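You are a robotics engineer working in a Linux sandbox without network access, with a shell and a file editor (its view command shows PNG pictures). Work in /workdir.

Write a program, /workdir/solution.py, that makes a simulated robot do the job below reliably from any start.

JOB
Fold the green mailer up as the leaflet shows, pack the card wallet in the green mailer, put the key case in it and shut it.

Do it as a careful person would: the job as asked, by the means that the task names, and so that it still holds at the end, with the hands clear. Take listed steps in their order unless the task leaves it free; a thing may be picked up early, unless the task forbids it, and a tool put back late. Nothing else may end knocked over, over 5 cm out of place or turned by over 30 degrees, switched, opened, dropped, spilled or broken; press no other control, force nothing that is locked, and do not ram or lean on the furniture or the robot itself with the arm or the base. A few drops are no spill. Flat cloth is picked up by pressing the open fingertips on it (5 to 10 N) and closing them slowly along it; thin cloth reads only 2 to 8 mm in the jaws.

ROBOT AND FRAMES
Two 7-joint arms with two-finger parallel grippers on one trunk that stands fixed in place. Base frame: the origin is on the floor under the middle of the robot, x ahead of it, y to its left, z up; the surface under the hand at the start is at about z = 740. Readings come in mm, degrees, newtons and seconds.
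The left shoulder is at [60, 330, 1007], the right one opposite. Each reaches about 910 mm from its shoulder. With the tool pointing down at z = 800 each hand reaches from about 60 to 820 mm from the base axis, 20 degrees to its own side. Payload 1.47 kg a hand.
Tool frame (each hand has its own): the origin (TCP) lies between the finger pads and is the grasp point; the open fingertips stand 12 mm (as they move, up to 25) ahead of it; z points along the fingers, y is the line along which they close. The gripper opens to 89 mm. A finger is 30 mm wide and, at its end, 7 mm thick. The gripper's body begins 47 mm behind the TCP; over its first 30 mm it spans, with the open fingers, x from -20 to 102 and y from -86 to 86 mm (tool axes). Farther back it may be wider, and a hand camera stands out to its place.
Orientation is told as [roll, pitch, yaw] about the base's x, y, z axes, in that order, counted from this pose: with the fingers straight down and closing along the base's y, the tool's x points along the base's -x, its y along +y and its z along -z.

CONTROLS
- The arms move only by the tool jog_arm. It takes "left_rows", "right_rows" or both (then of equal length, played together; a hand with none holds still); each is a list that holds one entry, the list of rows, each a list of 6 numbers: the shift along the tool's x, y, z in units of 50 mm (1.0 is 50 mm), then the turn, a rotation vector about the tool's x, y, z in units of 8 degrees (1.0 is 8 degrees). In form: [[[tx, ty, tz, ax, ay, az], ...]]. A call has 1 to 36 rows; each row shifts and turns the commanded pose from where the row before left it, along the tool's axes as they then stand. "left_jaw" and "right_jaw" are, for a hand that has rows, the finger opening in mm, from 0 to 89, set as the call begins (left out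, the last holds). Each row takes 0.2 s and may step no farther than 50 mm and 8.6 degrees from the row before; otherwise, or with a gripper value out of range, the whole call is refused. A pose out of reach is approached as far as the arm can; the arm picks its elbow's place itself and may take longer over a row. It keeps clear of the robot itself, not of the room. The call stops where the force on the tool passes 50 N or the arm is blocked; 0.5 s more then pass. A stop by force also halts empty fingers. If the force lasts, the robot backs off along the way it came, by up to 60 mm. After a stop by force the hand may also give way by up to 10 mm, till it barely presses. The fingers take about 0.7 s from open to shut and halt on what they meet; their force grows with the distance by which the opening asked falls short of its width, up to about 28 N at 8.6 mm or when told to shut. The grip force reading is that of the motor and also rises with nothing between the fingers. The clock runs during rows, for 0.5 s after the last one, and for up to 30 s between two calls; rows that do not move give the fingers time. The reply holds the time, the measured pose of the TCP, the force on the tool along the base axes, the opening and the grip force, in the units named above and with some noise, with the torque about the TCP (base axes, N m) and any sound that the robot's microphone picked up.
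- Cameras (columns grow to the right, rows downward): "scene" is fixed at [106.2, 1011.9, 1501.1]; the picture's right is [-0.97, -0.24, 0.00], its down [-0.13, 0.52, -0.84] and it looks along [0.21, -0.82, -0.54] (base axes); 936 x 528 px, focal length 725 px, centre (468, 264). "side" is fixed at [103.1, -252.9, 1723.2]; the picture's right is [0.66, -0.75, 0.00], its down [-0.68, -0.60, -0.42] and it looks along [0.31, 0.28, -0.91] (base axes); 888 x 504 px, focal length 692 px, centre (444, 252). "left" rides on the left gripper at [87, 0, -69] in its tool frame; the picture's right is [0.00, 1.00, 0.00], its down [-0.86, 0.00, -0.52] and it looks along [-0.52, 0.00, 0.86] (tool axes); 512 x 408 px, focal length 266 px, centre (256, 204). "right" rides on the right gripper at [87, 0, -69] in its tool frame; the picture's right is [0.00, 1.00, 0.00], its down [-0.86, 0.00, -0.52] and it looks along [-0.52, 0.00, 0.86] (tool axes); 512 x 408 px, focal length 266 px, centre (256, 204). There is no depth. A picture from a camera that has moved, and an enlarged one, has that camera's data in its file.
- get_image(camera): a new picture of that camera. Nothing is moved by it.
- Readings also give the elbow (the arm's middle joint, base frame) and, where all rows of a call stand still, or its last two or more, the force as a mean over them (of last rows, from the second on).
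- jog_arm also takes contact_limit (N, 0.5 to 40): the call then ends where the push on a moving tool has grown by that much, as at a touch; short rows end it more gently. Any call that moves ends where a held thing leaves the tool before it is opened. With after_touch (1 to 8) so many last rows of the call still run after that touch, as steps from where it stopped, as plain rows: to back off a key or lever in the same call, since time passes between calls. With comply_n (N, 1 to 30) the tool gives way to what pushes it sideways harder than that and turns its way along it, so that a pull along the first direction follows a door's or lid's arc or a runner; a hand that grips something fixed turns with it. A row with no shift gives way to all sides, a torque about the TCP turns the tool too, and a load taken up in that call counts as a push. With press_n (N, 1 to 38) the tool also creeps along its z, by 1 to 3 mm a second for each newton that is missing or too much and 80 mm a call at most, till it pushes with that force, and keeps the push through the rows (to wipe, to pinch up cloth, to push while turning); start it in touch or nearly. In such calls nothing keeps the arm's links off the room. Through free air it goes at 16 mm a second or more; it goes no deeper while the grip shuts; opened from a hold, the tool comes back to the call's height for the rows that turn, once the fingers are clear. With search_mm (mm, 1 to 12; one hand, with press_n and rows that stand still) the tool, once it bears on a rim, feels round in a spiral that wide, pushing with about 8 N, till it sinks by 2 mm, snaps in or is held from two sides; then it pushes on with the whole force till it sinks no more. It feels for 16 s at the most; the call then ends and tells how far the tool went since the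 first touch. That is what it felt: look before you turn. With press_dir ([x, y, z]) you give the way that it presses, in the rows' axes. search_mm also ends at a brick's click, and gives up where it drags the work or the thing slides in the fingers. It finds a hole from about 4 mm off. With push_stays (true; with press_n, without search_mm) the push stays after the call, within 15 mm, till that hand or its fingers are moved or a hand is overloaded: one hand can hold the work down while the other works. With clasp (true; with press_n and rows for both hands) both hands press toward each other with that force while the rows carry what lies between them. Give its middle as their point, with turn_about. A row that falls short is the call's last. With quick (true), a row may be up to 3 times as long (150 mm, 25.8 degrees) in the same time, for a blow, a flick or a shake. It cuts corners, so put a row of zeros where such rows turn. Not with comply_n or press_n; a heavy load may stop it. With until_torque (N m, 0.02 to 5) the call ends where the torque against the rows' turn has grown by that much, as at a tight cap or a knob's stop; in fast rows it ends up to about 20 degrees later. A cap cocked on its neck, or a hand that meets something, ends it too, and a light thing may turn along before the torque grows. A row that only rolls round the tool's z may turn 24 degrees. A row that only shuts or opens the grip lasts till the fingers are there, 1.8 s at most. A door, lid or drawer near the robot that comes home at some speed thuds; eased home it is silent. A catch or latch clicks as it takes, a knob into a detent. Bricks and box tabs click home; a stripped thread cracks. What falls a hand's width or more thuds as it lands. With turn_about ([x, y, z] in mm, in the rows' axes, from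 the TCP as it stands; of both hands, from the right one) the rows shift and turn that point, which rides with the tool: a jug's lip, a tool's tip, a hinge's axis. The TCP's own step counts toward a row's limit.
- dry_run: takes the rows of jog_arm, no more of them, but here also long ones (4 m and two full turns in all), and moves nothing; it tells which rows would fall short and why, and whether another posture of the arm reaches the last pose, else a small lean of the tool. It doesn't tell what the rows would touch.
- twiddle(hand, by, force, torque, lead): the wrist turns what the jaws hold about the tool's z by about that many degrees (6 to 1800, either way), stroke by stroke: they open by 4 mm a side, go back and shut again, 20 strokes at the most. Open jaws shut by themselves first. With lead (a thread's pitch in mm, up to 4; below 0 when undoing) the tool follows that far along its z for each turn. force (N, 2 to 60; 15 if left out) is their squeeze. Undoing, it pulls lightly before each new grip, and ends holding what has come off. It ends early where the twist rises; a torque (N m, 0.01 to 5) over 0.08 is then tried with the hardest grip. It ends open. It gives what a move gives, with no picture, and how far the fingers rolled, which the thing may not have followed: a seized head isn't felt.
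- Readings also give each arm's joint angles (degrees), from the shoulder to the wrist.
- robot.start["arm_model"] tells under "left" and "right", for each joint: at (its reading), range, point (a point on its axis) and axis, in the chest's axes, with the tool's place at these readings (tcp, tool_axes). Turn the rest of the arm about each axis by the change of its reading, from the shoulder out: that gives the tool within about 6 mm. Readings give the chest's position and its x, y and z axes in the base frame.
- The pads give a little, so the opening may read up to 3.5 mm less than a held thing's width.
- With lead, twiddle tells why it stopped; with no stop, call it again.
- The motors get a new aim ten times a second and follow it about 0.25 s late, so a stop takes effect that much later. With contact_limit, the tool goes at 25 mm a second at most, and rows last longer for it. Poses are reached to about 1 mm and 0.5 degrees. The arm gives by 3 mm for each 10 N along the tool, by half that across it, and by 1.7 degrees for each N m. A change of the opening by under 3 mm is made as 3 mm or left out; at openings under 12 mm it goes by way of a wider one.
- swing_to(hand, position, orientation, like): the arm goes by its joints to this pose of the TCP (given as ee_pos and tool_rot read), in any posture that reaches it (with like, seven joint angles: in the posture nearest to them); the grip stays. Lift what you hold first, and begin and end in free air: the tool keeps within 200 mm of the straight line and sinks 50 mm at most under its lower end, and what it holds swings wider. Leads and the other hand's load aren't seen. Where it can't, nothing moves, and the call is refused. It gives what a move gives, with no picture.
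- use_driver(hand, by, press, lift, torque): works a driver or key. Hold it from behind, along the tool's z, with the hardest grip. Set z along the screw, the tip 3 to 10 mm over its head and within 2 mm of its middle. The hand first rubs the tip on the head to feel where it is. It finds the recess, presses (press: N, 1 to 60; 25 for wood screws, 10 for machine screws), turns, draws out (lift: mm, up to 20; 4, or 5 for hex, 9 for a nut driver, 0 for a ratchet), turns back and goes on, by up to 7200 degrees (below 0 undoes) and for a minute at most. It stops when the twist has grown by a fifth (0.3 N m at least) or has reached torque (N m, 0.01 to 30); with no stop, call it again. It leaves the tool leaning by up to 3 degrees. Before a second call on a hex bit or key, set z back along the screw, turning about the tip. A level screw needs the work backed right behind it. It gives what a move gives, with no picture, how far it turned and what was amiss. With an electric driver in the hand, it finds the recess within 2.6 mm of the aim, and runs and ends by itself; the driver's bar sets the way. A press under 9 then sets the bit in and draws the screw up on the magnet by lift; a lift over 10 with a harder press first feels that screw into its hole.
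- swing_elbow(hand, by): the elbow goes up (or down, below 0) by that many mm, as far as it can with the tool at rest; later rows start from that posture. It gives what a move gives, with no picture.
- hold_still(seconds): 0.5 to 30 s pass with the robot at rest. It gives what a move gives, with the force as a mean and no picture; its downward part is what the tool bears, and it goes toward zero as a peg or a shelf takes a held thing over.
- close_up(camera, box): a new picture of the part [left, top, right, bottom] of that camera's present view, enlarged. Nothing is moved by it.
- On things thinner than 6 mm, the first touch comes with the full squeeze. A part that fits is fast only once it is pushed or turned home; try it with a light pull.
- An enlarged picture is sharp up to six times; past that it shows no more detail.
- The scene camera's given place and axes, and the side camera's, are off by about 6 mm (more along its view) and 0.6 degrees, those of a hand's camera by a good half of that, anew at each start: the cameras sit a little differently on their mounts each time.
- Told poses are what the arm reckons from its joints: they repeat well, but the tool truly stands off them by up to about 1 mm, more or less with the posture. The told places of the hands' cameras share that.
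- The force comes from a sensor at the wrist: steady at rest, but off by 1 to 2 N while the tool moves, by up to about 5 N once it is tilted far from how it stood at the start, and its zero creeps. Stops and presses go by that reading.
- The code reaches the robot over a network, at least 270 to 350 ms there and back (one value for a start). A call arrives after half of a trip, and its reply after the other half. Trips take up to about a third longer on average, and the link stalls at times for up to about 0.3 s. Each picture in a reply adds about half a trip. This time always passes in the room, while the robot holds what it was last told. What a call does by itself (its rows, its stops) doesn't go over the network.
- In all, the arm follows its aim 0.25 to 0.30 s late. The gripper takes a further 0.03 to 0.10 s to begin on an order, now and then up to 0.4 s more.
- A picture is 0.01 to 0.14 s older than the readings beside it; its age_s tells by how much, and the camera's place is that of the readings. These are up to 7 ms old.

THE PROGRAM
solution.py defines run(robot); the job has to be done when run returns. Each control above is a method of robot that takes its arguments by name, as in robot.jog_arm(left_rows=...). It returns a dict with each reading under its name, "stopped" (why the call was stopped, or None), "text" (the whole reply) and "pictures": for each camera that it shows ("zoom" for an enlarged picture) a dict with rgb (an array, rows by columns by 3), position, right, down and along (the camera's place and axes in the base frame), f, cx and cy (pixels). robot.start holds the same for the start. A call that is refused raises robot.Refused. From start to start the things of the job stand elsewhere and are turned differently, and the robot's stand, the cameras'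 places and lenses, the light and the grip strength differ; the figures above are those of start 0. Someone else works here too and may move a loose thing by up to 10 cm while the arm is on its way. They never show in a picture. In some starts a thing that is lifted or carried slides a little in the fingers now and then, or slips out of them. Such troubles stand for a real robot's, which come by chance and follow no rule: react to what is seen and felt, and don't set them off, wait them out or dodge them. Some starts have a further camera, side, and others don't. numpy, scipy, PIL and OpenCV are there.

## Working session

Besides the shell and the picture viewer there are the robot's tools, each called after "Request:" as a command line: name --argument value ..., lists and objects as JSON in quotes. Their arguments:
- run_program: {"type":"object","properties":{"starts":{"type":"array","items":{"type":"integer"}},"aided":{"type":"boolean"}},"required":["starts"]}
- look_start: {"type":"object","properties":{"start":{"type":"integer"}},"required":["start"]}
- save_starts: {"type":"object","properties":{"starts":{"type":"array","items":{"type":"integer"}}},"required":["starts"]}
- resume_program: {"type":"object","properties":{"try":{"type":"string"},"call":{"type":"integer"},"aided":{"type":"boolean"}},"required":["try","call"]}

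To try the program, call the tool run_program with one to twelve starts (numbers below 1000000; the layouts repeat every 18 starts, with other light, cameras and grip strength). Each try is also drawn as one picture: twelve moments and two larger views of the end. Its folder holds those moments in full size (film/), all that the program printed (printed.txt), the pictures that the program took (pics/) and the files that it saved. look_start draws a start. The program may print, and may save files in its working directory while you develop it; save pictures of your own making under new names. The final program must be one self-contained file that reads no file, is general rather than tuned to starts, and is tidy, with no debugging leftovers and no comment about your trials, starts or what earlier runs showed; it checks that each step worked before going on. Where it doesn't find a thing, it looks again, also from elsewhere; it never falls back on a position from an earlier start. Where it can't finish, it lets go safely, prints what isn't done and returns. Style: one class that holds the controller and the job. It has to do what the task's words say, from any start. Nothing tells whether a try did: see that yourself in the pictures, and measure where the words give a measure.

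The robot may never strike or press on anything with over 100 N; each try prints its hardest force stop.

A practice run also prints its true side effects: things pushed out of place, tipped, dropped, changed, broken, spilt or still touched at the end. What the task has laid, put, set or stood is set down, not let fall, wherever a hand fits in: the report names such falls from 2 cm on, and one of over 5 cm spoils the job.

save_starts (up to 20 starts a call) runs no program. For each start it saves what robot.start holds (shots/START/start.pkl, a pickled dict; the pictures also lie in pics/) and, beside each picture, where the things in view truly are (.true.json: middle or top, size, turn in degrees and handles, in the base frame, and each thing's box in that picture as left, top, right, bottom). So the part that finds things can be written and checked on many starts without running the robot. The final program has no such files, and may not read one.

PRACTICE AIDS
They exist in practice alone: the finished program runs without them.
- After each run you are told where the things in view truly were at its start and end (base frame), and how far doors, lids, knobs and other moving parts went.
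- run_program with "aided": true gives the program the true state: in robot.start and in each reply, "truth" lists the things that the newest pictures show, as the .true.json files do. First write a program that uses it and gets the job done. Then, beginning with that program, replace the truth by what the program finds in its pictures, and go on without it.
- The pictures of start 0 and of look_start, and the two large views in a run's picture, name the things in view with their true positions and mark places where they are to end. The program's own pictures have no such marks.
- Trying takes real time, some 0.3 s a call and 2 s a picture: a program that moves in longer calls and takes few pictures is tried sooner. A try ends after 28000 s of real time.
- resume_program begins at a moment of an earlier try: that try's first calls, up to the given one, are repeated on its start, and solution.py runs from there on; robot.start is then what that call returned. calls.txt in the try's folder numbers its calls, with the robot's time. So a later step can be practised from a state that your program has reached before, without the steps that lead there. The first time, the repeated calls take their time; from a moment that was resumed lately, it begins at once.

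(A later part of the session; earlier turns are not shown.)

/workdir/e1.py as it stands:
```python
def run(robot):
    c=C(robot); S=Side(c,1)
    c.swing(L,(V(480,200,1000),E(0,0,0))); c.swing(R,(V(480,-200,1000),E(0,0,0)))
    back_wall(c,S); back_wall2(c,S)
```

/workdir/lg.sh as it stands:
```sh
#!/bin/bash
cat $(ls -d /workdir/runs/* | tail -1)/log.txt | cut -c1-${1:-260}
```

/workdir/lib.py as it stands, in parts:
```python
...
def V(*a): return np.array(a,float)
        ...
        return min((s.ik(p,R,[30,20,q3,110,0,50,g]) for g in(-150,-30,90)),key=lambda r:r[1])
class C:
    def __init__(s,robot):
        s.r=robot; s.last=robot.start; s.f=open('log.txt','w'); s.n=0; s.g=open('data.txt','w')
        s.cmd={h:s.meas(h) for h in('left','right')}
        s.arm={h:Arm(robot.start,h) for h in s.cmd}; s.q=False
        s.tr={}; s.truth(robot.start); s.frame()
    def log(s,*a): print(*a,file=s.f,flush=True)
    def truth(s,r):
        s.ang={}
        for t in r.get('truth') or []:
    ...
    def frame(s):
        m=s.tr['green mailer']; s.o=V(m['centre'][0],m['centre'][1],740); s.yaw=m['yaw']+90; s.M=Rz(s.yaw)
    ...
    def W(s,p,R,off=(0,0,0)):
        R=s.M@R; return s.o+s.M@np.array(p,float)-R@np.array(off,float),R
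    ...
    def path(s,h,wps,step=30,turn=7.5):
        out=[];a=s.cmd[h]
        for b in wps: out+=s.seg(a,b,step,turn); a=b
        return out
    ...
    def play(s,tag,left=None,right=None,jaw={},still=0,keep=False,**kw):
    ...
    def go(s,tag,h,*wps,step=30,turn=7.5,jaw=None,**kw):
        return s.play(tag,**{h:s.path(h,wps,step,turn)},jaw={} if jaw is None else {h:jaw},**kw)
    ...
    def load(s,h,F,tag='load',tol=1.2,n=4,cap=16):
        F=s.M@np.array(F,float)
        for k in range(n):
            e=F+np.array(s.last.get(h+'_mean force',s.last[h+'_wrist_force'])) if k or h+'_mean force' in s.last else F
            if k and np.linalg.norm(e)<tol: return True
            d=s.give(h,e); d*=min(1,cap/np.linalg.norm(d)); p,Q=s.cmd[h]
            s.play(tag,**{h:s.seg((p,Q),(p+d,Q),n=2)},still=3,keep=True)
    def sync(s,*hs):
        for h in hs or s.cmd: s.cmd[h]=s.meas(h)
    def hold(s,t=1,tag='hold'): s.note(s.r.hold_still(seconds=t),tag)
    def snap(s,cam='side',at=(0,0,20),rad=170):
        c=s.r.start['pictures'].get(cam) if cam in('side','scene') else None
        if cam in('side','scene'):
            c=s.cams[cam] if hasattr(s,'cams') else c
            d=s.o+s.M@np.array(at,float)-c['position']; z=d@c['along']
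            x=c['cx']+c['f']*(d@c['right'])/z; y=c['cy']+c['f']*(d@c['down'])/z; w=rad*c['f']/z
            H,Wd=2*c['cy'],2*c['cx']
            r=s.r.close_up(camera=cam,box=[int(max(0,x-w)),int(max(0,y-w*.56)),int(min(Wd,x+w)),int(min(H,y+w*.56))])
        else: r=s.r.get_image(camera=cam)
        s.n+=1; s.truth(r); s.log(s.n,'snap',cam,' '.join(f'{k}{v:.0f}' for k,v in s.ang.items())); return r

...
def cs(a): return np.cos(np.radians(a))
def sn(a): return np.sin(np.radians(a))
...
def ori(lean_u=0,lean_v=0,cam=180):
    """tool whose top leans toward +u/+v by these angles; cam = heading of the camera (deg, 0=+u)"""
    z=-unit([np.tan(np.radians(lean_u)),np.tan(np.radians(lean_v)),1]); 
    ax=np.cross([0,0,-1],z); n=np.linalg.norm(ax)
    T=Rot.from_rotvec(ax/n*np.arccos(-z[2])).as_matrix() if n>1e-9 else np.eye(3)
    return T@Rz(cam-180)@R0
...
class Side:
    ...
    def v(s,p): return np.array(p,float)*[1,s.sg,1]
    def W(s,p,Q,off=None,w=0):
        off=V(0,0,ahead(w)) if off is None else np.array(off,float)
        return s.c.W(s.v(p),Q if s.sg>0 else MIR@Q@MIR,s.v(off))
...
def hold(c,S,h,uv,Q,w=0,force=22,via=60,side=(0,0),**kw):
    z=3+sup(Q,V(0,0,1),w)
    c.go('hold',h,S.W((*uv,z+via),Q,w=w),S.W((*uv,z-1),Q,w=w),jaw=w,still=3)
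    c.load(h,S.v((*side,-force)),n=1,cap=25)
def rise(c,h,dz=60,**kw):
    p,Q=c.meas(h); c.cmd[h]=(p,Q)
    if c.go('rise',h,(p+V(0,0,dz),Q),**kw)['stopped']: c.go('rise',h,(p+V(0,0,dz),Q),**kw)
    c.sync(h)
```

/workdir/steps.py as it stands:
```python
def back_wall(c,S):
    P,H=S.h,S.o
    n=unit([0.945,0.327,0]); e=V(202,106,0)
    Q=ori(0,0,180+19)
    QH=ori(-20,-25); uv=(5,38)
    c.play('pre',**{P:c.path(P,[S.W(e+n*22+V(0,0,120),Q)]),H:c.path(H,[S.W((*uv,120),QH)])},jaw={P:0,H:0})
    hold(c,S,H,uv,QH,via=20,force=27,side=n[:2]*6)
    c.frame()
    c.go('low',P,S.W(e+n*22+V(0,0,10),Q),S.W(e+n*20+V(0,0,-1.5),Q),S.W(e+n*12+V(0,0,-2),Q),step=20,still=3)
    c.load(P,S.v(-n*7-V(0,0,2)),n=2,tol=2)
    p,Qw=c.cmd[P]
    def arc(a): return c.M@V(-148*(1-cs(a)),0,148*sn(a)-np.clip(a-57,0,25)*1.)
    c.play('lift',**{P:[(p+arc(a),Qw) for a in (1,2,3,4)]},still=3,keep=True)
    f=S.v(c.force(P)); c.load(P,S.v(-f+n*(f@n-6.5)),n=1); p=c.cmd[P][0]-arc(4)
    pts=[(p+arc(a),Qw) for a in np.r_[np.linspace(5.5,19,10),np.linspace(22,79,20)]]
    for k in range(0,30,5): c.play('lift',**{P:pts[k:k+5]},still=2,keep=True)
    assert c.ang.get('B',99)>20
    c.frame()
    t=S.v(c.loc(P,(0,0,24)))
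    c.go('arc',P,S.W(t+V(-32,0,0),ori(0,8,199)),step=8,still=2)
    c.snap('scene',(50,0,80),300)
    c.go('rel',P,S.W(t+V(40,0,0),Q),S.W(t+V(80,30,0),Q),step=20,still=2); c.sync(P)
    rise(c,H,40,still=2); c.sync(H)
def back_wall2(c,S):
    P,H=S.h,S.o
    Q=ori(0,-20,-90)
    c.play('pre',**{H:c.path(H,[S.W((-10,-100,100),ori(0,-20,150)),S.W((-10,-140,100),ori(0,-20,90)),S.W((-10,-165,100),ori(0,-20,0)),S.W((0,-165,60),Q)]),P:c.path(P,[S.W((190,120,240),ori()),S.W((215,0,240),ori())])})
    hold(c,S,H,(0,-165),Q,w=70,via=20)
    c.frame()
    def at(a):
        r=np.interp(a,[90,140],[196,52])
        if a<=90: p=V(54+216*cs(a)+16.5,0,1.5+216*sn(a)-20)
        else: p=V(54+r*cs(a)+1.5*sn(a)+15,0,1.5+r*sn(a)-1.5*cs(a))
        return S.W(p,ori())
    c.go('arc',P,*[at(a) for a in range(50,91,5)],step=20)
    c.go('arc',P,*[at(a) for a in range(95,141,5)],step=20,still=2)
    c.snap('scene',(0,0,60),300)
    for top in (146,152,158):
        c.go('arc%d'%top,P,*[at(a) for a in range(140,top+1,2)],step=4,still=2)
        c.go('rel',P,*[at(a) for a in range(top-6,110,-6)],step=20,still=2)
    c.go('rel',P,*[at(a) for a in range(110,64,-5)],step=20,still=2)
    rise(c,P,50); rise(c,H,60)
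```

Request:
run_program --starts '[13]' --aided true

```text
start 13: the program crashed; ended at 35 s after 15 calls; force stops 0; side effects: mailer is still touched; picture: runs/016_start13/film.png
truly, at the start (base frame, mm): green mailer middle [447.0, 29.0, 741.0], turned -90.0 degrees; card wallet middle [654.0, 285.0, 748.0], turned 105.0 degrees; green mailer inside top [451.0, 29.0, 743.0], turned -90.0 degrees; key case middle [582.0, -198.0, 748.0], turned -7.0 degrees; thread reel middle [610.0, 415.0, 764.0], turned -90.0 degrees; green mailer right inner wall middle [449.0, -155.0, 741.0], turned to 0.0 degrees (shut 90.0, open 0.0); leather jaw cover middle [515.0, 425.0, 751.0], turned -102.0 degrees; green mailer right back ear middle [530.0, -81.0, 741.0], turned to 0.0 degrees (shut 90.0, open 0.0); green mailer right wall top middle [449.0, -123.0, 741.0], turned to 0.0 degrees (shut 90.0, open 0.0); green mailer right lid wing middle [613.0, -70.0, 741.0], turned to 0.0 degrees (shut 90.0, open 0.0); thread reel middle [610.0, 490.0, 764.0], turned -90.0 degrees; green mailer right outer wall middle [448.0, -91.0, 741.0], turned to -0.0 degrees (shut 90.0, open 0.0); leather jaw cover middle [515.0, 490.0, 751.0], turned -82.0 degrees; pin knob middle [430.0, 428.0, 749.0], turned 90.0 degrees; green mailer left inner wall middle [446.0, 213.0, 741.0], turned to 0.0 degrees (shut 90.0, open 0.0); pin knob middle [430.0, 490.0, 749.0], turned 90.0 degrees
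truly, at the end (base frame, mm): green mailer middle [445.0, 27.0, 741.0], turned -89.0 degrees; card wallet middle [654.0, 285.0, 748.0], turned 105.0 degrees; green mailer inside top [449.0, 27.0, 743.0], turned -89.0 degrees; key case middle [582.0, -198.0, 748.0], turned -7.0 degrees; green mailer front wall middle [362.0, 26.0, 742.0], turned to 0.0 degrees (shut 90.0, open 0.0); green mailer back wall middle [528.0, 28.0, 741.0], turned to -0.0 degrees (shut 90.0, open 0.0); green mailer left outer wall middle [444.0, 147.0, 742.0], turned to 0.0 degrees (shut 90.0, open 0.0); green mailer left front ear middle [362.0, 137.0, 742.0], turned to 0.0 degrees (shut 90.0, open 0.0); green mailer left back ear middle [526.0, 139.0, 742.0], turned to 0.0 degrees (shut 90.0, open 0.0); green mailer left wall top middle [444.0, 179.0, 742.0], turned to -0.0 degrees (shut 90.0, open 0.0); green mailer right outer wall middle [446.0, -93.0, 742.0], turned to 0.0 degrees (shut 90.0, open 0.0); green mailer left inner wall middle [443.0, 211.0, 742.0], turned to -0.0 degrees (shut 90.0, open 0.0); green mailer left lid wing middle [609.0, 129.0, 742.0], turned to 0.1 degrees (shut 90.0, open 0.0); green mailer right front ear middle [365.0, -85.0, 742.0], turned to 0.0 degrees (shut 90.0, open 0.0); green mailer right back ear middle [528.0, -83.0, 742.0], turned to 0.0 degrees (shut 90.0, open 0.0); green mailer lid middle [610.0, 29.0, 742.0], turned to 0.4 degrees (shut 90.0, open 0.0)
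truly, parts that move: green mailer right inner wall turns from 90 (shut) to 0 (open) degrees: 0 at the start, 0 to 0 on the way, 0 at the end; green mailer right back ear turns from 90 (shut) to 0 (open) degrees: 0 at the start, 0 to 0 on the way, 0 at the end; green mailer right wall top turns from 90 (shut) to 0 (open) degrees: 0 at the start, 0 to 0 on the way, 0 at the end; green mailer right lid wing turns from 90 (shut) to 0 (open) degrees: 0 at the start, 0 to 0 on the way, 0 at the end; green mailer right outer wall turns from 90 (shut) to 0 (open) degrees: -0 at the start, -0 to -0 on the way, 0 at the end; green mailer left inner wall turns from 90 (shut) to 0 (open) degrees: 0 at the start, 0 to 0 on the way, -0 at the end; green mailer left wall top turns from 90 (shut) to 0 (open) degrees: 0 at the start, 0 to 0 on the way, -0 at the end; green mailer left outer wall turns from 90 (shut) to 0 (open) degrees: -0 at the start, -0 to 0.1 on the way, 0 at the end
Traceback (most recent call last):
  File "solution.py", line 211, in run
    back_wall(c,S); back_wall2(c,S)
    ~~~~~~~~~^^^^^
  File "solution.py", line 182, in back_wall
    assert c.ang.get('B',99)>20
           ^^^^^^^^^^^^^^^^^^^^
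AssertionError
```

```bash
cd /workdir; ./lg.sh
```

```text
1 swing t=3 | l [ 33.5 170.9 259.1] F[ 0.5  0.1 -0.1] w89 || 
2 swing t=5 | r [  33.1 -228.7  260.2] F[ 0.1  0.  -0.1] w89 || 
3 pre t=8 | l [222.  113.4 144.6] F[ 0.2  0.  -0.2] w0 | r [ -2.5  28.6 142.1] F[0.  0.  0.8] w0 || 
4 hold t=11 | r [-2.5 28.7 30.5] F[-0.3  0.3  0.9] w0 || 
5 load t=13 | r [-3.  27.9 28.6] F[ 1.4  4.4 15.6] w0 || 
6 low t=16 | l [214.5 111.5  24.8] F[2.9 1.1 1.9] w0 || 
7 load t=17 | l [214.3 111.4  24.8] F[5.1 2.5 2.6] w0 || 
8 lift t=20 | l [212.  110.3  32.1] F[ 4.5  1.9 -0.3] w0 || lw1 B2 L1 box[-2.  -2.  -0.5]1
9 load t=22 | l [212.  110.3  32.1] F[ 4.5  1.8 -0.3] w0 || lw1 B2 L1 box[-2.  -2.  -0.5]1
10 lift t=24 | l [209.6 110.3  51.4] F[5.8 1.8 0. ] w0 || lw4 B6 L5 box[-2.  -2.  -0.5]1
11 lift t=26 | l [204.4 110.2  70.5] F[ 4.9  1.8 -0.2] w0 || lw7 B11 L9 box[-2.  -2.  -0.5]1
12 lift t=28 | l [184.1 108.1 104. ] F[ 0.1 -0.2 -0.1] w0 ||  box[-2.  -2.  -0.5]1
13 lift t=30 | l [158.1 107.8 132.5] F[ 0.1 -0.1 -0.1] w0 ||  box[-2.  -2.  -0.5]1
14 lift t=33 | l [126.3 108.1 146.9] F[ 0.1 -0.1 -0.1] w0 ||  box[-2.  -2.  -0.5]1
15 lift t=35 | l [ 89.5 108.1 144.6] F[ 0.2 -0.1 -0. ] w0 ||  box[-2.  -2.  -0.5]1
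```

```bash
cd /workdir
python3 - <<'E'
s=open('steps.py').read()
a=s.index("    c.load(P,S.v(-n*7"); b=s.index("    assert c.ang")
s=s[:a]+'''    c.load(P,S.v(-n*11-V(0,0,3)),n=2,tol=2)
    p,Qw=c.cmd[P]
    def arc(a,r=148): return c.M@V(r*cs(a)-148,0,r*sn(a))
    c.play('lift',**{P:[(p+arc(a,148-max(0,a-10)*.15),Qw) for a in np.linspace(1.5,33,18)]},still=2,keep=True)
    c.frame()
    c.go('off',P,S.W(e+n*25+V(0,0,60),Q),S.W(e+n*25+V(0,0,1),Q),still=2,keep=True); c.sync(P); c.frame()
    c.go('in',P,S.W(e+n*11+V(0,0,1),Q),still=3,step=8)
    c.load(P,S.v(-n*5.5),n=1)
    p,Qw=c.cmd[P]; a0=6
    pts=[(p+arc(a)-arc(a0)-V(0,0,np.clip(a-57,0,12)),Qw) for a in np.linspace(8,80,30)]
    for k in range(0,30,5): c.play('lift',**{P:pts[k:k+5]},still=2,keep=True)
'''+s[b:]
open('steps.py','w').write(s)
E
cat lib.py steps.py e1.py > solution.py
```

```text
(no output)
```

Request:
run_program --starts '[13]' --aided true

```text
start 13: the program ran to its end; ended at 102 s after 39 calls; force stops 0; side effects: none; picture: runs/017_start13/film.png
truly, at the start (base frame, mm): green mailer middle [447.0, 29.0, 741.0], turned -90.0 degrees; card wallet middle [654.0, 285.0, 748.0], turned 105.0 degrees; green mailer inside top [451.0, 29.0, 743.0], turned -90.0 degrees; key case middle [582.0, -198.0, 748.0], turned -7.0 degrees; thread reel middle [610.0, 415.0, 764.0], turned -90.0 degrees; green mailer right inner wall middle [449.0, -155.0, 741.0], turned to 0.0 degrees (shut 90.0, open 0.0); leather jaw cover middle [515.0, 425.0, 751.0], turned -102.0 degrees; green mailer right back ear middle [530.0, -81.0, 741.0], turned to 0.0 degrees (shut 90.0, open 0.0); green mailer right wall top middle [449.0, -123.0, 741.0], turned to 0.0 degrees (shut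 90.0, open 0.0); green mailer right lid wing middle [613.0, -70.0, 741.0], turned to 0.0 degrees (shut 90.0, open 0.0); thread reel middle [610.0, 490.0, 764.0], turned -90.0 degrees; green mailer right outer wall middle [448.0, -91.0, 741.0], turned to -0.0 degrees (shut 90.0, open 0.0); leather jaw cover middle [515.0, 490.0, 751.0], turned -82.0 degrees; pin knob middle [430.0, 428.0, 749.0], turned 90.0 degrees; green mailer left inner wall middle [446.0, 213.0, 741.0], turned to 0.0 degrees (shut 90.0, open 0.0); pin knob middle [430.0, 490.0, 749.0], turned 90.0 degrees
truly, at the end (base frame, mm): green mailer middle [443.0, 24.0, 742.0], turned -89.0 degrees; card wallet middle [654.0, 285.0, 748.0], turned 105.0 degrees; green mailer inside top [447.0, 24.0, 743.0], turned -89.0 degrees; key case middle [582.0, -198.0, 748.0], turned -7.0 degrees; green mailer right inner wall middle [445.0, -160.0, 742.0], turned to 0.1 degrees (shut 90.0, open 0.0); green mailer right wall top middle [444.0, -128.0, 742.0], turned to -0.1 degrees (shut 90.0, open 0.0); green mailer right outer wall middle [444.0, -96.0, 742.0], turned to 0.0 degrees (shut 90.0, open 0.0); green mailer right back ear middle [525.0, -86.0, 748.0], turned to 0.0 degrees (shut 90.0, open 0.0); green mailer right front ear middle [362.0, -88.0, 742.0], turned to 0.0 degrees (shut 90.0, open 0.0); green mailer right lid wing middle [602.0, -75.0, 779.0], turned to -0.0 degrees (shut 90.0, open 0.0); green mailer tuck flap middle [669.0, 27.0, 814.0], turned to -1.1 degrees (shut 90.0, open 0.0); green mailer back wall middle [525.0, 25.0, 748.0], turned to 13.8 degrees (shut 90.0, open 0.0); green mailer front wall middle [360.0, 23.0, 742.0], turned to 0.0 degrees (shut 90.0, open 0.0); green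 mailer lid middle [600.0, 26.0, 779.0], turned to 13.0 degrees (shut 90.0, open 0.0); green mailer left lid wing middle [594.0, 123.0, 789.0], turned to 33.0 degrees (shut 90.0, open 0.0); green mailer left back ear middle [522.0, 136.0, 748.0], turned to -0.0 degrees (shut 90.0, open 0.0)
truly, parts that move: green mailer right inner wall turns from 90 (shut) to 0 (open) degrees: 0 at the start, 0 to 0.1 on the way, 0.1 at the end; green mailer right back ear turns from 90 (shut) to 0 (open) degrees: 0 at the start, 0 to 0 on the way, 0 at the end; green mailer right wall top turns from 90 (shut) to 0 (open) degrees: 0 at the start, -0.1 to 0 on the way, -0.1 at the end; green mailer right lid wing turns from 90 (shut) to 0 (open) degrees: 0 at the start, 0 to 0 on the way, -0 at the end; green mailer right outer wall turns from 90 (shut) to 0 (open) degrees: -0 at the start, -0 to -0 on the way, 0 at the end; green mailer left inner wall turns from 90 (shut) to 0 (open) degrees: 0 at the start, 0 to 0 on the way, -0 at the end; green mailer left wall top turns from 90 (shut) to 0 (open) degrees: 0 at the start, -0.1 to 0 on the way, -0.1 at the end; green mailer left outer wall turns from 90 (shut) to 0 (open) degrees: -0 at the start, -0 to 0.1 on the way, 0 at the end
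```

```bash
cd /workdir; ./lg.sh
```

```text
1 swing t=3 | l [ 33.1 170.7 259.4] F[ 0.5  0.  -0.1] w89 || 
2 swing t=5 | r [  32.9 -229.6  260.1] F[ 0.1 -0.1 -0.1] w89 || 
3 pre t=8 | l [222.5 112.6 145.2] F[ 0.   0.1 -0.3] w0 | r [ -2.3  28.7 138.9] F[-0.4  0.3  0.6] w0 || 
4 hold t=11 | r [-1.5 28.6 29.8] F[-0.9  0.2  3.4] w0 || 
5 load t=12 | r [-1.7 28.4 28.7] F[ 0.9  3.8 16.9] w0 || 
6 low t=16 | l [215.1 109.7  24.5] F[2.8 0.3 0.7] w0 || 
7 load t=17 | l [214.  109.1  24.6] F[7.  3.7 4.2] w0 || 
8 load t=19 | l [213.6 108.9  24.7] F[7.8 3.7 4.7] w0 ||  box[-2.  -1.  -0.5]0
9 lift t=24 | l [184.5 107.7 100.8] F[6.2 2.1 2.4] w0 || lw12 B11 L32 box[-3.  -2.  -0.5]1
10 off t=26 | l [226.1 113.2  27.2] F[ 0.1 -0.2 -0.4] w0 || L8
11 in t=28 | l [214.8 110.3  26.8] F[4.8 0.  0.3] w0 || L8
12 load t=30 | l [214.8 110.3  26.8] F[4.5 1.5 0.5] w0 || L8
13 lift t=32 | l [207.5 110.4  56.1] F[3.6 1.9 0.2] w0 || lw4 B4 L19
14 lift t=34 | l [193.5 110.2  84.9] F[ 2.6  2.  -0.3] w0 || lw8 B12 L27
15 lift t=37 | l [174.3 109.9 109.7] F[ 2.8  1.7 -0.1] w0 || lw10 B22 L31
16 lift t=39 | l [150.2 109.3 131.1] F[ 3.1  2.  -0. ] w0 || lw19 B34 T-4 L29
17 lift t=41 | l [123.  108.8 137.7] F[3.1 1.5 2.1] w0 || lw43 B37 T-3 L35
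18 lift t=43 | l [ 90.6 107.9 142.8] F[2.1 0.9 0.1] w0 || lw60 B46 T-2 L37
19 arc t=46 | l [ 58.4 111.1 142. ] F[ 0.1  0.2 -0.1] w0 || B13 lw33 L13
20 snap scene F0 B13 lo0 lfe0 lbe0 lt-0 lw33 ro0 li-0 rfe0 L13 rbe0
21 rel t=49 | l [170.5 136.9 142.5] F[ 0.3 -0.2  0. ] w0 || B13 lw33 L13
22 rise t=50 | r [-4.1 24.5 56. ] F[-0.5  0.3  0.8] w0 || B14 lw33 L13 T-1 box[-1.  -2.   0.5]0
23 pre t=58 | l [214.7   0.5 263.9] F[-0.  -0.3  0. ] w0 | r [  -1.9 -172.8   93.8] F[-0.1  0.   0.7] w0 || T-1 B14 L13 lw33 box[-1.  -2.   0.5]0
24 pre t=60 | l [214.7   0.5 263.9] F[ 0.1 -0.4  0. ] w0 | r [   0.2 -173.3   84. ] F[-0.2 -0.1  0.6] w0 || T-1 B14 L13 lw33 box[-1.  -2.   0.5]0
25 hold t=62 | r [   0.4 -171.9   25.8] F[0.3 0.5 1.9] w70 || B14 T-1 L13 lw33 box[-1.  -2.   0.5]0
26 load t=64 | r [  -1.4 -171.8   24.3] F[ 2.5  2.5 13.3] w72 || B14 T-1 L13 lw33 box[-1.  -2.   0.5]0
27 arc t=67 | l [ 70.6   0.5 221.5] F[-0.  -0.4  0. ] w0 || B14 L13 lw33 T-1
28 arc t=71 | l [30.5  1.3 60.6] F[ 0.2 -0.4 -0.2] w0 || B14 L13 lw33
29 snap scene ri0 rt-0 ro-0 B14 rbe0 rfe0 F0 L13 lbe-0 lo0 lw33 lt-0
30 arc146 t=73 | l [27.2  1.  56.3] F[ 0.2 -0.2 -0.2] w0 || B14 L13 lw33
31 rel t=76 | l [ 17.7   0.5 135.6] F[-0.1 -0.2 -0.1] w0 || B14 L13 lw33
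32 arc152 t=82 | l [23.   1.1 52.1] F[-0.1 -0.4  0. ] w0 || B14 L13
33 rel t=85 | l [ 16.4   0.5 136. ] F[ 0.  -0.2 -0.2] w0 || B14 L13 lw33
34 arc158 t=92 | l [19.9  0.9 48.7] F[ 0.  -0.5 -0.1] w0 || B14 L13
35 rel t=95 | l [ 15.3   0.7 136.9] F[-0.1 -0.4  0.1] w0 || B14 L13 lw33
36 rel t=99 | l [160.3   0.7 203.1] F[ 0.4 -0.5  0. ] w0 || T-1 L13 lw33 B14
37 rise t=100 | l [160.1   1.1 252.3] F[-0.  -0.3 -0.1] w0 || B14 T-1 L13 lw33
38 rise t=101 | r [  -4.4 -170.7   77. ] F[-0.1 -0.1  0.2] w70 STOP stopped in row 2 (right hand): the held thing left the tool; the commanded  || T-1 B14 L13 lw33
39 rise t=102 | r [  -0.6 -170.8   84.6] F[ 0.3 -0.3  0.5] w70 || T-1 B14 L13 lw33
```

```bash
cd /workdir
python3 - <<'E'
s=open('steps.py').read()
a=s.index("    c.go('off',P"); b=s.index("    rise(c,H,40")
s=s[:a]+'''    Q=ori(0,40,200-20)
    c.go('off',P,S.W(e+n*25+V(0,0,70),ori(0,0,199)),S.W((240,110,50),ori(0,20,190)),S.W((236,100,5),Q),still=1,keep=True); c.sync(P); c.frame()
    c.go('in',P,S.W((234,73,5),Q),S.W((222,73,5),Q),still=3,step=8)
    def at(a): return S.W((54+156*cs(a)+15-np.interp(a,[20,60],[4,2]),73,156*sn(a)-np.interp(a,[5,50,80],[8,10,20])),Q)
    pts=[at(a) for a in np.linspace(7,100,30)]
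    for k in range(0,30,5): c.play('lift',**{P:pts[k:k+5]},still=2,keep=True)
    c.snap('scene',(50,0,80),300)
    c.go('rel',P,at(85),at(70),S.W((190,130,130),Q),step=20,still=2); c.sync(P)
'''+s[b:]
s=s.replace("S.W((190,120,240),ori()),S.W((215,0,240),ori())","S.W((190,140,220),ori()),S.W((235,0,220),ori())")
s=s.replace("    for top in (146","    assert c.ang.get('B',99)>100\n    for top in (146").replace("range(50,91,5)","range(40,91,5)")
open('steps.py','w').write(s)
E
cat lib.py steps.py e1.py > solution.py
```

```text
(no output)
```

Request:
resume_program --try "017_start13" --call 2 --aided true

```text
start 13: the program crashed; ended at 45 s after 17 calls; force stops 0; side effects: mailer is still touched; mailer lid is still touched; mailer flap is still touched; mailer left dust is still touched; picture: runs/018_start13/film.png
truly, at the start (base frame, mm): green mailer middle [447.0, 29.0, 741.0], turned -90.0 degrees; card wallet middle [654.0, 285.0, 748.0], turned 105.0 degrees; green mailer inside top [451.0, 29.0, 743.0], turned -90.0 degrees; key case middle [582.0, -198.0, 748.0], turned -7.0 degrees; thread reel middle [610.0, 415.0, 764.0], turned -90.0 degrees; green mailer right inner wall middle [449.0, -155.0, 741.0], turned to 0.0 degrees (shut 90.0, open 0.0); leather jaw cover middle [515.0, 425.0, 751.0], turned -102.0 degrees; green mailer right back ear middle [530.0, -81.0, 741.0], turned to 0.0 degrees (shut 90.0, open 0.0); green mailer right wall top middle [449.0, -123.0, 741.0], turned to 0.0 degrees (shut 90.0, open 0.0); green mailer right lid wing middle [613.0, -70.0, 741.0], turned to 0.0 degrees (shut 90.0, open 0.0); thread reel middle [610.0, 490.0, 764.0], turned -90.0 degrees; green mailer right outer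 wall middle [448.0, -91.0, 741.0], turned to -0.0 degrees (shut 90.0, open 0.0); leather jaw cover middle [515.0, 490.0, 751.0], turned -82.0 degrees; pin knob middle [430.0, 428.0, 749.0], turned 90.0 degrees; green mailer left inner wall middle [446.0, 213.0, 741.0], turned to 0.0 degrees (shut 90.0, open 0.0); pin knob middle [430.0, 490.0, 749.0], turned 90.0 degrees
truly, at the end (base frame, mm): green mailer middle [444.0, 27.0, 741.0], turned -89.0 degrees; card wallet middle [654.0, 285.0, 748.0], turned 105.0 degrees; green mailer inside top [448.0, 27.0, 743.0], turned -89.0 degrees; key case middle [582.0, -198.0, 748.0], turned -7.0 degrees; green mailer left lid wing middle [494.0, 128.0, 835.0], turned to 4.3 degrees (shut 90.0, open 0.0); green mailer back wall middle [512.0, 27.0, 767.0], turned to 60.8 degrees (shut 90.0, open 0.0); green mailer front wall middle [361.0, 26.0, 742.0], turned to 0.0 degrees (shut 90.0, open 0.0); green mailer lid middle [497.0, 27.0, 836.0], turned to 63.0 degrees (shut 90.0, open 0.0); green mailer tuck flap middle [492.0, 27.0, 887.0], turned to -104.9 degrees (shut 90.0, open 0.0); green mailer left outer wall middle [442.0, 147.0, 742.0], turned to 0.0 degrees (shut 90.0, open 0.0); green mailer left back ear middle [510.0, 138.0, 766.0], turned to 0.0 degrees (shut 90.0, open 0.0); green mailer left front ear middle [361.0, 137.0, 742.0], turned to 0.0 degrees (shut 90.0, open 0.0); green mailer left wall top middle [442.0, 179.0, 742.0], turned to -0.0 degrees (shut 90.0, open 0.0); green mailer right outer wall middle [445.0, -93.0, 742.0], turned to 0.0 degrees (shut 90.0, open 0.0); green mailer right lid wing middle [498.0, -74.0, 836.0], turned to -0.0 degrees (shut 90.0, open 0.0); green mailer right back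 ear middle [512.0, -84.0, 766.0], turned to 0.0 degrees (shut 90.0, open 0.0)
truly, parts that move: green mailer right inner wall turns from 90 (shut) to 0 (open) degrees: 0 at the start, 0 to 0 on the way, 0 at the end; green mailer right back ear turns from 90 (shut) to 0 (open) degrees: 0 at the start, 0 to 0 on the way, 0 at the end; green mailer right wall top turns from 90 (shut) to 0 (open) degrees: 0 at the start, 0 to 0 on the way, 0 at the end; green mailer right lid wing turns from 90 (shut) to 0 (open) degrees: 0 at the start, 0 to 0 on the way, -0 at the end; green mailer right outer wall turns from 90 (shut) to 0 (open) degrees: -0 at the start, -0 to -0 on the way, 0 at the end; green mailer left inner wall turns from 90 (shut) to 0 (open) degrees: 0 at the start, 0 to 0 on the way, -0 at the end; green mailer left wall top turns from 90 (shut) to 0 (open) degrees: 0 at the start, 0 to 0 on the way, -0 at the end; green mailer left outer wall turns from 90 (shut) to 0 (open) degrees: -0 at the start, -0 to -0 on the way, 0 at the end
Traceback (most recent call last):
  File "solution.py", line 212, in run
    back_wall(c,S); back_wall2(c,S)
    ~~~~~~~~~^^^^^
  File "solution.py", line 186, in back_wall
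    c.snap('scene',(50,0,80),300)
    ~~~~~~^^^^^^^^^^^^^^^^^^^^^^^
  File "solution.py", line 130, in snap
    d=s.o+s.M@np.array(at,float)-c['position']; z=d@c['along']
                                 ~^^^^^^^^^^^^
TypeError: 'NoneType' object is not subscriptable
```

```bash
cd /workdir; ./lg.sh
```

```text
1 swing t=6 | l [ 33.  170.8 259.9] F[ 0.  -0.3  0. ] w89 || 
2 swing t=8 | r [  33.  -229.6  260.2] F[ 0.1 -0.1 -0.1] w89 || 
3 pre t=10 | l [222.2 112.3 145.1] F[-0.4 -0.1  0. ] w0 | r [ -2.1  28.9 140. ] F[-0.3  0.6  0.9] w0 || 
4 hold t=13 | r [-1.7 29.2 30.2] F[-0.4  0.2  2.5] w0 || 
5 load t=15 | r [-2.4 28.1 28.7] F[ 2.1  5.  16.6] w0 || 
6 low t=18 | l [214.5 109.7  24.6] F[2.6 0.5 1.2] w0 || 
7 load t=20 | l [213.3 109.   24.5] F[6.  3.4 5. ] w0 ||  box[-2.  -1.  -0.5]0
8 load t=21 | l [213.2 109.   24.6] F[7.4 4.6 5.5] w0 ||  box[-2.  -1.  -0.5]0
9 lift t=26 | l [183.9 107.6 100.1] F[5.8 2.5 2.3] w0 || lw12 B10 L32 box[-3.  -2.  -0.5]1
10 off t=29 | l [236.2 115.1  24.5] F[ 0.   1.4 -0.8] w0 || L8
11 in t=32 | l [228.9  90.9  28. ] F[11.2  1.9  0.3] w0 || T-1 L9
12 lift t=34 | l [217.9  91.4  65.9] F[9.7 3.4 0.2] w0 || B5 T-19 L23
13 lift t=36 | l [196.7  91.7 102.5] F[ 6.2  3.9 -0.1] w0 || B15 T-36 L32
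14 lift t=38 | l [167.2  91.9 132.5] F[5.3 5.5 0.8] w0 || B27 T-52 L36
15 lift t=40 | l [128.8  92.  148.7] F[3.7 6.7 0.4] w0 || B33 T-71 L51
16 lift t=43 | l [ 86.2  92.7 155.6] F[3.7 8.8 1.4] w0 || lw4 B44 T-89 L61
17 lift t=45 | l [ 43.2  93.2 153.6] F[ 2.7 10.6  1.9] w0 || lw4 B61 L63 T-105
```

```bash
cd /workdir; python3 - <<'E'
s=open('lib.py').read()
s=s.replace("c=s.r.start['pictures'].get(cam) if cam in('side','scene') else None","c={k:np.array(v) for k,v in CAMS[cam].items()} if cam in('side','scene') else None")
import json
cams={c:{k:v for k,v in json.load(open(f'shots/13/pics/000_{c}.json')).items() if k in('position','right','down','along','f','cx','cy')} for c in('side','scene')}
s=s.replace("class C:","CAMS="+repr(cams)+"\nclass C:")
open('lib.py','w').write(s)
s=open('steps.py').read()
s=s.replace("S.v(-n*11-V(0,0,3))","S.v(-n*9-V(0,0,2))").replace("148-max(0,a-10)*.15","148-max(0,a-10)*.05").replace("np.linspace(1.5,33,18)","np.linspace(1.5,37,20)")
s=s.replace("S.W((234,73,5),Q),S.W((222,73,5),Q)","S.W((234,83,5),Q),S.W((221,83,5),Q)")
s=s.replace("S.W((54+156*cs(a)+15-np.interp(a,[20,60],[4,2]),73,","S.W((54+154*cs(a)+15-np.interp(a,[15,40],[3,1]),83,")
open('steps.py','w').write(s)
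E
cat lib.py steps.py e1.py > solution.py
```

```text
(no output)
```

Request:
run_program --starts '[13]' --aided true

```text
start 13: the program crashed; ended at 71 s after 27 calls; force stops 0; side effects: mailer lid is still touched; mailer right inner is still touched; picture: runs/019_start13/film.png
truly, at the start (base frame, mm): green mailer middle [447.0, 29.0, 741.0], turned -90.0 degrees; card wallet middle [654.0, 285.0, 748.0], turned 105.0 degrees; green mailer inside top [451.0, 29.0, 743.0], turned -90.0 degrees; key case middle [582.0, -198.0, 748.0], turned -7.0 degrees; thread reel middle [610.0, 415.0, 764.0], turned -90.0 degrees; green mailer right inner wall middle [449.0, -155.0, 741.0], turned to 0.0 degrees (shut 90.0, open 0.0); leather jaw cover middle [515.0, 425.0, 751.0], turned -102.0 degrees; green mailer right back ear middle [530.0, -81.0, 741.0], turned to 0.0 degrees (shut 90.0, open 0.0); green mailer right wall top middle [449.0, -123.0, 741.0], turned to 0.0 degrees (shut 90.0, open 0.0); green mailer right lid wing middle [613.0, -70.0, 741.0], turned to 0.0 degrees (shut 90.0, open 0.0); thread reel middle [610.0, 490.0, 764.0], turned -90.0 degrees; green mailer right outer wall middle [448.0, -91.0, 741.0], turned to -0.0 degrees (shut 90.0, open 0.0); leather jaw cover middle [515.0, 490.0, 751.0], turned -82.0 degrees; pin knob middle [430.0, 428.0, 749.0], turned 90.0 degrees; green mailer left inner wall middle [446.0, 213.0, 741.0], turned to 0.0 degrees (shut 90.0, open 0.0); pin knob middle [430.0, 490.0, 749.0], turned 90.0 degrees
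truly, at the end (base frame, mm): green mailer middle [443.0, 25.0, 742.0], turned -89.0 degrees; card wallet middle [654.0, 285.0, 748.0], turned 105.0 degrees; green mailer inside top [447.0, 25.0, 743.0], turned -89.0 degrees; key case middle [582.0, -198.0, 748.0], turned -7.0 degrees; green mailer right inner wall middle [446.0, -159.0, 741.0], turned to 0.2 degrees (shut 90.0, open 0.0); green mailer lid middle [488.0, 25.0, 780.0], turned to 138.4 degrees (shut 90.0, open 0.0); green mailer right wall top middle [446.0, -128.0, 741.0], turned to -0.2 degrees (shut 90.0, open 0.0); green mailer right outer wall middle [445.0, -95.0, 742.0], turned to 0.0 degrees (shut 90.0, open 0.0); green mailer back wall middle [519.0, 26.0, 761.0], turned to 42.8 degrees (shut 90.0, open 0.0); green mailer tuck flap middle [410.0, 24.0, 778.0], turned to 0.7 degrees (shut 90.0, open 0.0); green mailer right lid wing middle [488.0, -75.0, 782.0], turned to -5.6 degrees (shut 90.0, open 0.0); green mailer right back ear middle [519.0, -85.0, 760.0], turned to 0.0 degrees (shut 90.0, open 0.0); green mailer right front ear middle [363.0, -88.0, 742.0], turned to 0.1 degrees (shut 90.0, open 0.0); green mailer left lid wing middle [485.0, 126.0, 782.0], turned to -5.4 degrees (shut 90.0, open 0.0); green mailer left back ear middle [516.0, 137.0, 760.0], turned to 0.0 degrees (shut 90.0, open 0.0); green mailer front wall middle [361.0, 23.0, 742.0], turned to 0.0 degrees (shut 90.0, open 0.0)
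truly, parts that move: green mailer right inner wall turns from 90 (shut) to 0 (open) degrees: 0 at the start, 0 to 0.2 on the way, 0.2 at the end; green mailer right back ear turns from 90 (shut) to 0 (open) degrees: 0 at the start, 0 to 0 on the way, 0 at the end; green mailer right wall top turns from 90 (shut) to 0 (open) degrees: 0 at the start, -0.2 to 0 on the way, -0.2 at the end; green mailer right lid wing turns from 90 (shut) to 0 (open) degrees: 0 at the start, -5.6 to 0 on the way, -5.6 at the end; green mailer right outer wall turns from 90 (shut) to 0 (open) degrees: -0 at the start, -0 to -0 on the way, 0 at the end; green mailer left inner wall turns from 90 (shut) to 0 (open) degrees: 0 at the start, 0 to 0 on the way, -0 at the end; green mailer left wall top turns from 90 (shut) to 0 (open) degrees: 0 at the start, 0 to 0 on the way, -0 at the end; green mailer left outer wall turns from 90 (shut) to 0 (open) degrees: -0 at the start, -0 to 0.1 on the way, 0 at the end
Traceback (most recent call last):
  File "solution.py", line 213, in run
    back_wall(c,S); back_wall2(c,S)
                    ~~~~~~~~~~^^^^^
  File "solution.py", line 204, in back_wall2
    assert c.ang.get('B',99)>100
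           ^^^^^^^^^^^^^^^^^^^^^
AssertionError
```

```bash
cd /workdir; ./lg.sh
```

```text
1 swing t=3 | l [ 33.4 171.1 259.6] F[0.2 0.  0.1] w89 || 
2 swing t=5 | r [  33.2 -229.3  260.3] F[0. 0. 0.] w89 || 
3 pre t=8 | l [222.2 112.5 145. ] F[ 0.2  0.2 -0.1] w0 | r [ -2.4  29.1 140.2] F[-0.4  0.3  0.9] w0 || 
4 hold t=11 | r [-1.9 28.6 30.1] F[ 0.  -0.   2.6] w0 || 
5 load t=13 | r [-2.3 28.  28.7] F[ 1.   3.8 16.1] w0 || 
6 low t=16 | l [215.1 110.   24.5] F[3.3 1.2 1.8] w0 || 
7 load t=17 | l [213.5 109.4  24.6] F[5.4 2.2 2.5] w0 || 
8 load t=19 | l [213.4 109.4  24.7] F[5.8 4.3 3.7] w0 || 
9 lift t=24 | l [177.8 105.9 108.9] F[-0.  -0.2 -0.1] w0 || L5 box[-2.  -2.  -0.5]1
10 off t=27 | l [235.5 114.4  24.2] F[ 0.1  1.3 -0.9] w0 || L5
11 in t=30 | l [223.9  99.7  25.7] F[ 4.7  0.9 -0.8] w0 || L6
12 lift t=32 | l [214.7 100.4  65. ] F[ 5.2  1.8 -0.3] w0 || lw3 B8 L18
13 lift t=34 | l [195.2 100.6 101.4] F[ 3.5  2.7 -0.8] w0 || lw3 B18 L26
14 lift t=36 | l [165.2 100.7 132.3] F[3.6 2.6 0.7] w0 || lw3 B31 L31
15 lift t=39 | l [126.5  99.1 147.6] F[1.9 1.5 0. ] w0 || lw2 B44 L37
16 lift t=41 | l [ 84.3  99.2 154.6] F[1.6 1.9 0.1] w0 || lw2 B63 L36
17 lift t=43 | l [ 41.2  99.1 153.1] F[ 1.4  1.7 -0.4] w0 || lw2 B85 L31
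18 snap scene lw2 B85 F0 L31 lo0 lbe0 T-0 lfe0 lt-0 ro0 rbe0 rw-0
19 rel t=47 | l [190.5 145.6 149.2] F[ 0.2  1.6 -1. ] w0 || B38 lw2 L16
20 rise t=48 | r [-3.7 24.5 56.7] F[-0.5  0.3  0.8] w0 || B38 lw1 L16 box[-2.  -2.  -0.5]0
21 pre t=57 | l [233.9   1.3 243.9] F[-0.1 -0.2 -0.1] w0 | r [  -2.1 -173.5   92.8] F[-0.1  0.   0.8] w0 || L16 B38 lw1 box[-2.  -2.  -0.5]0
22 pre t=59 | l [233.9   1.3 243.9] F[ 0.   0.2 -0.3] w0 | r [  -0.1 -173.4   83.5] F[-0.1  0.   0.9] w0 || L16 B38 lw1 box[-2.  -2.  -0.5]0
23 hold t=61 | r [   0.2 -171.3   25.4] F[ 0.2 -0.2  2.3] w70 || B38 L16 lw1 box[-1.  -2.   0.5]0
24 load t=62 | r [  -1.6 -171.    24.5] F[ 2.   3.1 13.1] w72 || B38 L16 lw1 box[-1.  -2.   0.5]0
25 arc t=66 | l [ 70.5   0.7 221.7] F[ 0.6 -0.2  0. ] w0 || T1 L25 lw1 B72
26 arc t=70 | l [31.2 -0.2 65.7] F[-3.1  2.7 11.7] w0 || L138 B43 T1 rw-4 lw-3
27 snap scene ri0 L138 rt-0 ro0 B43 T1 rw-5 rbe0 rfe0 lw-4 lbe0 F0
```

```bash
cd /workdir
python3 - <<'E'
s=open('steps.py').read()
a=s.index("def back_wall2")
s=s[:a]+'''def back_wall2(c,S):
    P,H=S.h,S.o
    Q=ori(0,-20,-90)
    c.play('pre',**{H:c.path(H,[S.W((-10,-100,100),ori(0,-20,150)),S.W((-10,-140,100),ori(0,-20,90)),S.W((-10,-165,100),ori(0,-20,0)),S.W((0,-165,60),Q)],turn=8.5),
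        P:c.path(P,[S.W((170,140,220),ori(0,0,230)),S.W((170,80,220),ori(0,0,300)),S.W((225,-20,200),ori(0,15,0))],turn=8.5)},jaw={H:70})
    hold(c,S,H,(0,-165),Q,w=70,via=20,force=30)
    c.frame()
    def at(a):
        if a<=90: p=V(54+214*cs(a)+16.5,-20,1.5+214*sn(a)-20)
        else: p=V(54+194*cs(a)+16.5,-20,1.5+194*sn(a))
        return S.W(p,ori(0,15,0))
    c.go('arc',P,*[at(a) for a in range(40,91,5)],step=20,still=2)
    c.go('arc',P,*[at(a) for a in range(95,131,5)],step=20,still=2)
    def at2(b,r=48):
        lam=np.interp(b,[90,130],[25,10]); Q=ori(lam,15,0)
        return S.W(V(54+r*cs(b)+1.5*sn(b),-50,1.5+r*sn(b)-1.5*cs(b)),Q,off=(-15,0,24.3))
    c.go('rel',P,*[at(a) for a in range(120,64,-10)],S.W((175,-30,130),ori(10,15,0)),S.W((125,-50,40),ori(25,15,0)),step=25,still=2)
    c.frame()
    c.go('arc',P,*[at2(b) for b in range(55,111,5)],step=8,still=2)
    c.go('arc',P,*[at2(b) for b in range(115,141,5)],step=8,still=2)
    c.snap('scene',(0,0,60),300)
    for top in (146,152,158):
        c.go('arc%d'%top,P,*[at2(a) for a in range(100,top+1,6)],at2(top),step=10,still=2)
        c.go('rel',P,*[at2(a) for a in range(top-10,69,-10)],step=20,still=2)
    c.go('rel',P,S.W((130,-30,60),ori(25,15,0)),S.W((170,60,240),ori(0,0,0)))
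    rise(c,H,60)
'''
open('steps.py','w').write(s)
E
cat > e1.py <<'E'
def run(robot):
    c=C(robot); S=Side(c,1)
    back_wall2(c,S)
E
cat lib.py steps.py e1.py > solution.py
```

```text
(no output)
```

Request:
resume_program --try "019_start13" --call 20 --aided true

```text
start 13: the program ran to its end; ended at 102 s after 17 calls; force stops 0; side effects: none; picture: runs/020_start13/film.png
truly, at the start (base frame, mm): green mailer middle [447.0, 29.0, 741.0], turned -90.0 degrees; card wallet middle [654.0, 285.0, 748.0], turned 105.0 degrees; green mailer inside top [451.0, 29.0, 743.0], turned -90.0 degrees; key case middle [582.0, -198.0, 748.0], turned -7.0 degrees; thread reel middle [610.0, 415.0, 764.0], turned -90.0 degrees; green mailer right inner wall middle [449.0, -155.0, 741.0], turned to 0.0 degrees (shut 90.0, open 0.0); leather jaw cover middle [515.0, 425.0, 751.0], turned -102.0 degrees; green mailer right back ear middle [530.0, -81.0, 741.0], turned to 0.0 degrees (shut 90.0, open 0.0); green mailer right wall top middle [449.0, -123.0, 741.0], turned to 0.0 degrees (shut 90.0, open 0.0); green mailer right lid wing middle [613.0, -70.0, 741.0], turned to 0.0 degrees (shut 90.0, open 0.0); thread reel middle [610.0, 490.0, 764.0], turned -90.0 degrees; green mailer right outer wall middle [448.0, -91.0, 741.0], turned to -0.0 degrees (shut 90.0, open 0.0); leather jaw cover middle [515.0, 490.0, 751.0], turned -82.0 degrees; pin knob middle [430.0, 428.0, 749.0], turned 90.0 degrees; green mailer left inner wall middle [446.0, 213.0, 741.0], turned to 0.0 degrees (shut 90.0, open 0.0); pin knob middle [430.0, 490.0, 749.0], turned 90.0 degrees
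truly, at the end (base frame, mm): green mailer middle [405.0, 19.0, 742.0], turned -81.0 degrees; card wallet middle [654.0, 285.0, 748.0], turned 105.0 degrees; green mailer inside top [409.0, 19.0, 743.0], turned -81.0 degrees; key case middle [582.0, -198.0, 748.0], turned -7.0 degrees; green mailer right inner wall middle [433.0, -163.0, 742.0], turned to 0.1 degrees (shut 90.0, open 0.0); green mailer right wall top middle [428.0, -132.0, 742.0], turned to -0.1 degrees (shut 90.0, open 0.0); green mailer right outer wall middle [423.0, -100.0, 742.0], turned to 0.0 degrees (shut 90.0, open 0.0); green mailer right lid wing middle [513.0, -66.0, 814.0], turned to -11.6 degrees (shut 90.0, open 0.0); green mailer right back ear middle [501.0, -79.0, 752.0], turned to 1.2 degrees (shut 90.0, open 0.0); green mailer right front ear middle [341.0, -104.0, 742.0], turned to 1.3 degrees (shut 90.0, open 0.0); green mailer lid middle [494.0, 32.0, 812.0], turned to 88.7 degrees (shut 90.0, open 0.0); green mailer tuck flap middle [470.0, 29.0, 886.0], turned to -5.5 degrees (shut 90.0, open 0.0); green mailer back wall middle [485.0, 31.0, 752.0], turned to 21.2 degrees (shut 90.0, open 0.0); green mailer front wall middle [323.0, 6.0, 742.0], turned to 0.1 degrees (shut 90.0, open 0.0); green mailer left lid wing middle [483.0, 132.0, 814.0], turned to -11.6 degrees (shut 90.0, open 0.0); mailer leaflet middle [845.0, 48.0, 873.0], turned -87.0 degrees
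truly, parts that move: green mailer right inner wall turns from 90 (shut) to 0 (open) degrees: 0 at the start, 0 to 0.3 on the way, 0.1 at the end; green mailer right back ear turns from 90 (shut) to 0 (open) degrees: 0 at the start, 0 to 1.2 on the way, 1.2 at the end; green mailer right wall top turns from 90 (shut) to 0 (open) degrees: 0 at the start, -0.3 to 0 on the way, -0.1 at the end; green mailer right lid wing turns from 90 (shut) to 0 (open) degrees: 0 at the start, -26.6 to 0 on the way, -11.6 at the end; green mailer right outer wall turns from 90 (shut) to 0 (open) degrees: -0 at the start, -0 to -0 on the way, 0 at the end; green mailer left inner wall turns from 90 (shut) to 0 (open) degrees: 0 at the start, 0 to 0 on the way, -0 at the end; green mailer left wall top turns from 90 (shut) to 0 (open) degrees: 0 at the start, 0 to 0 on the way, -0 at the end; green mailer left outer wall turns from 90 (shut) to 0 (open) degrees: -0 at the start, -0 to 0.1 on the way, 0 at the end
```

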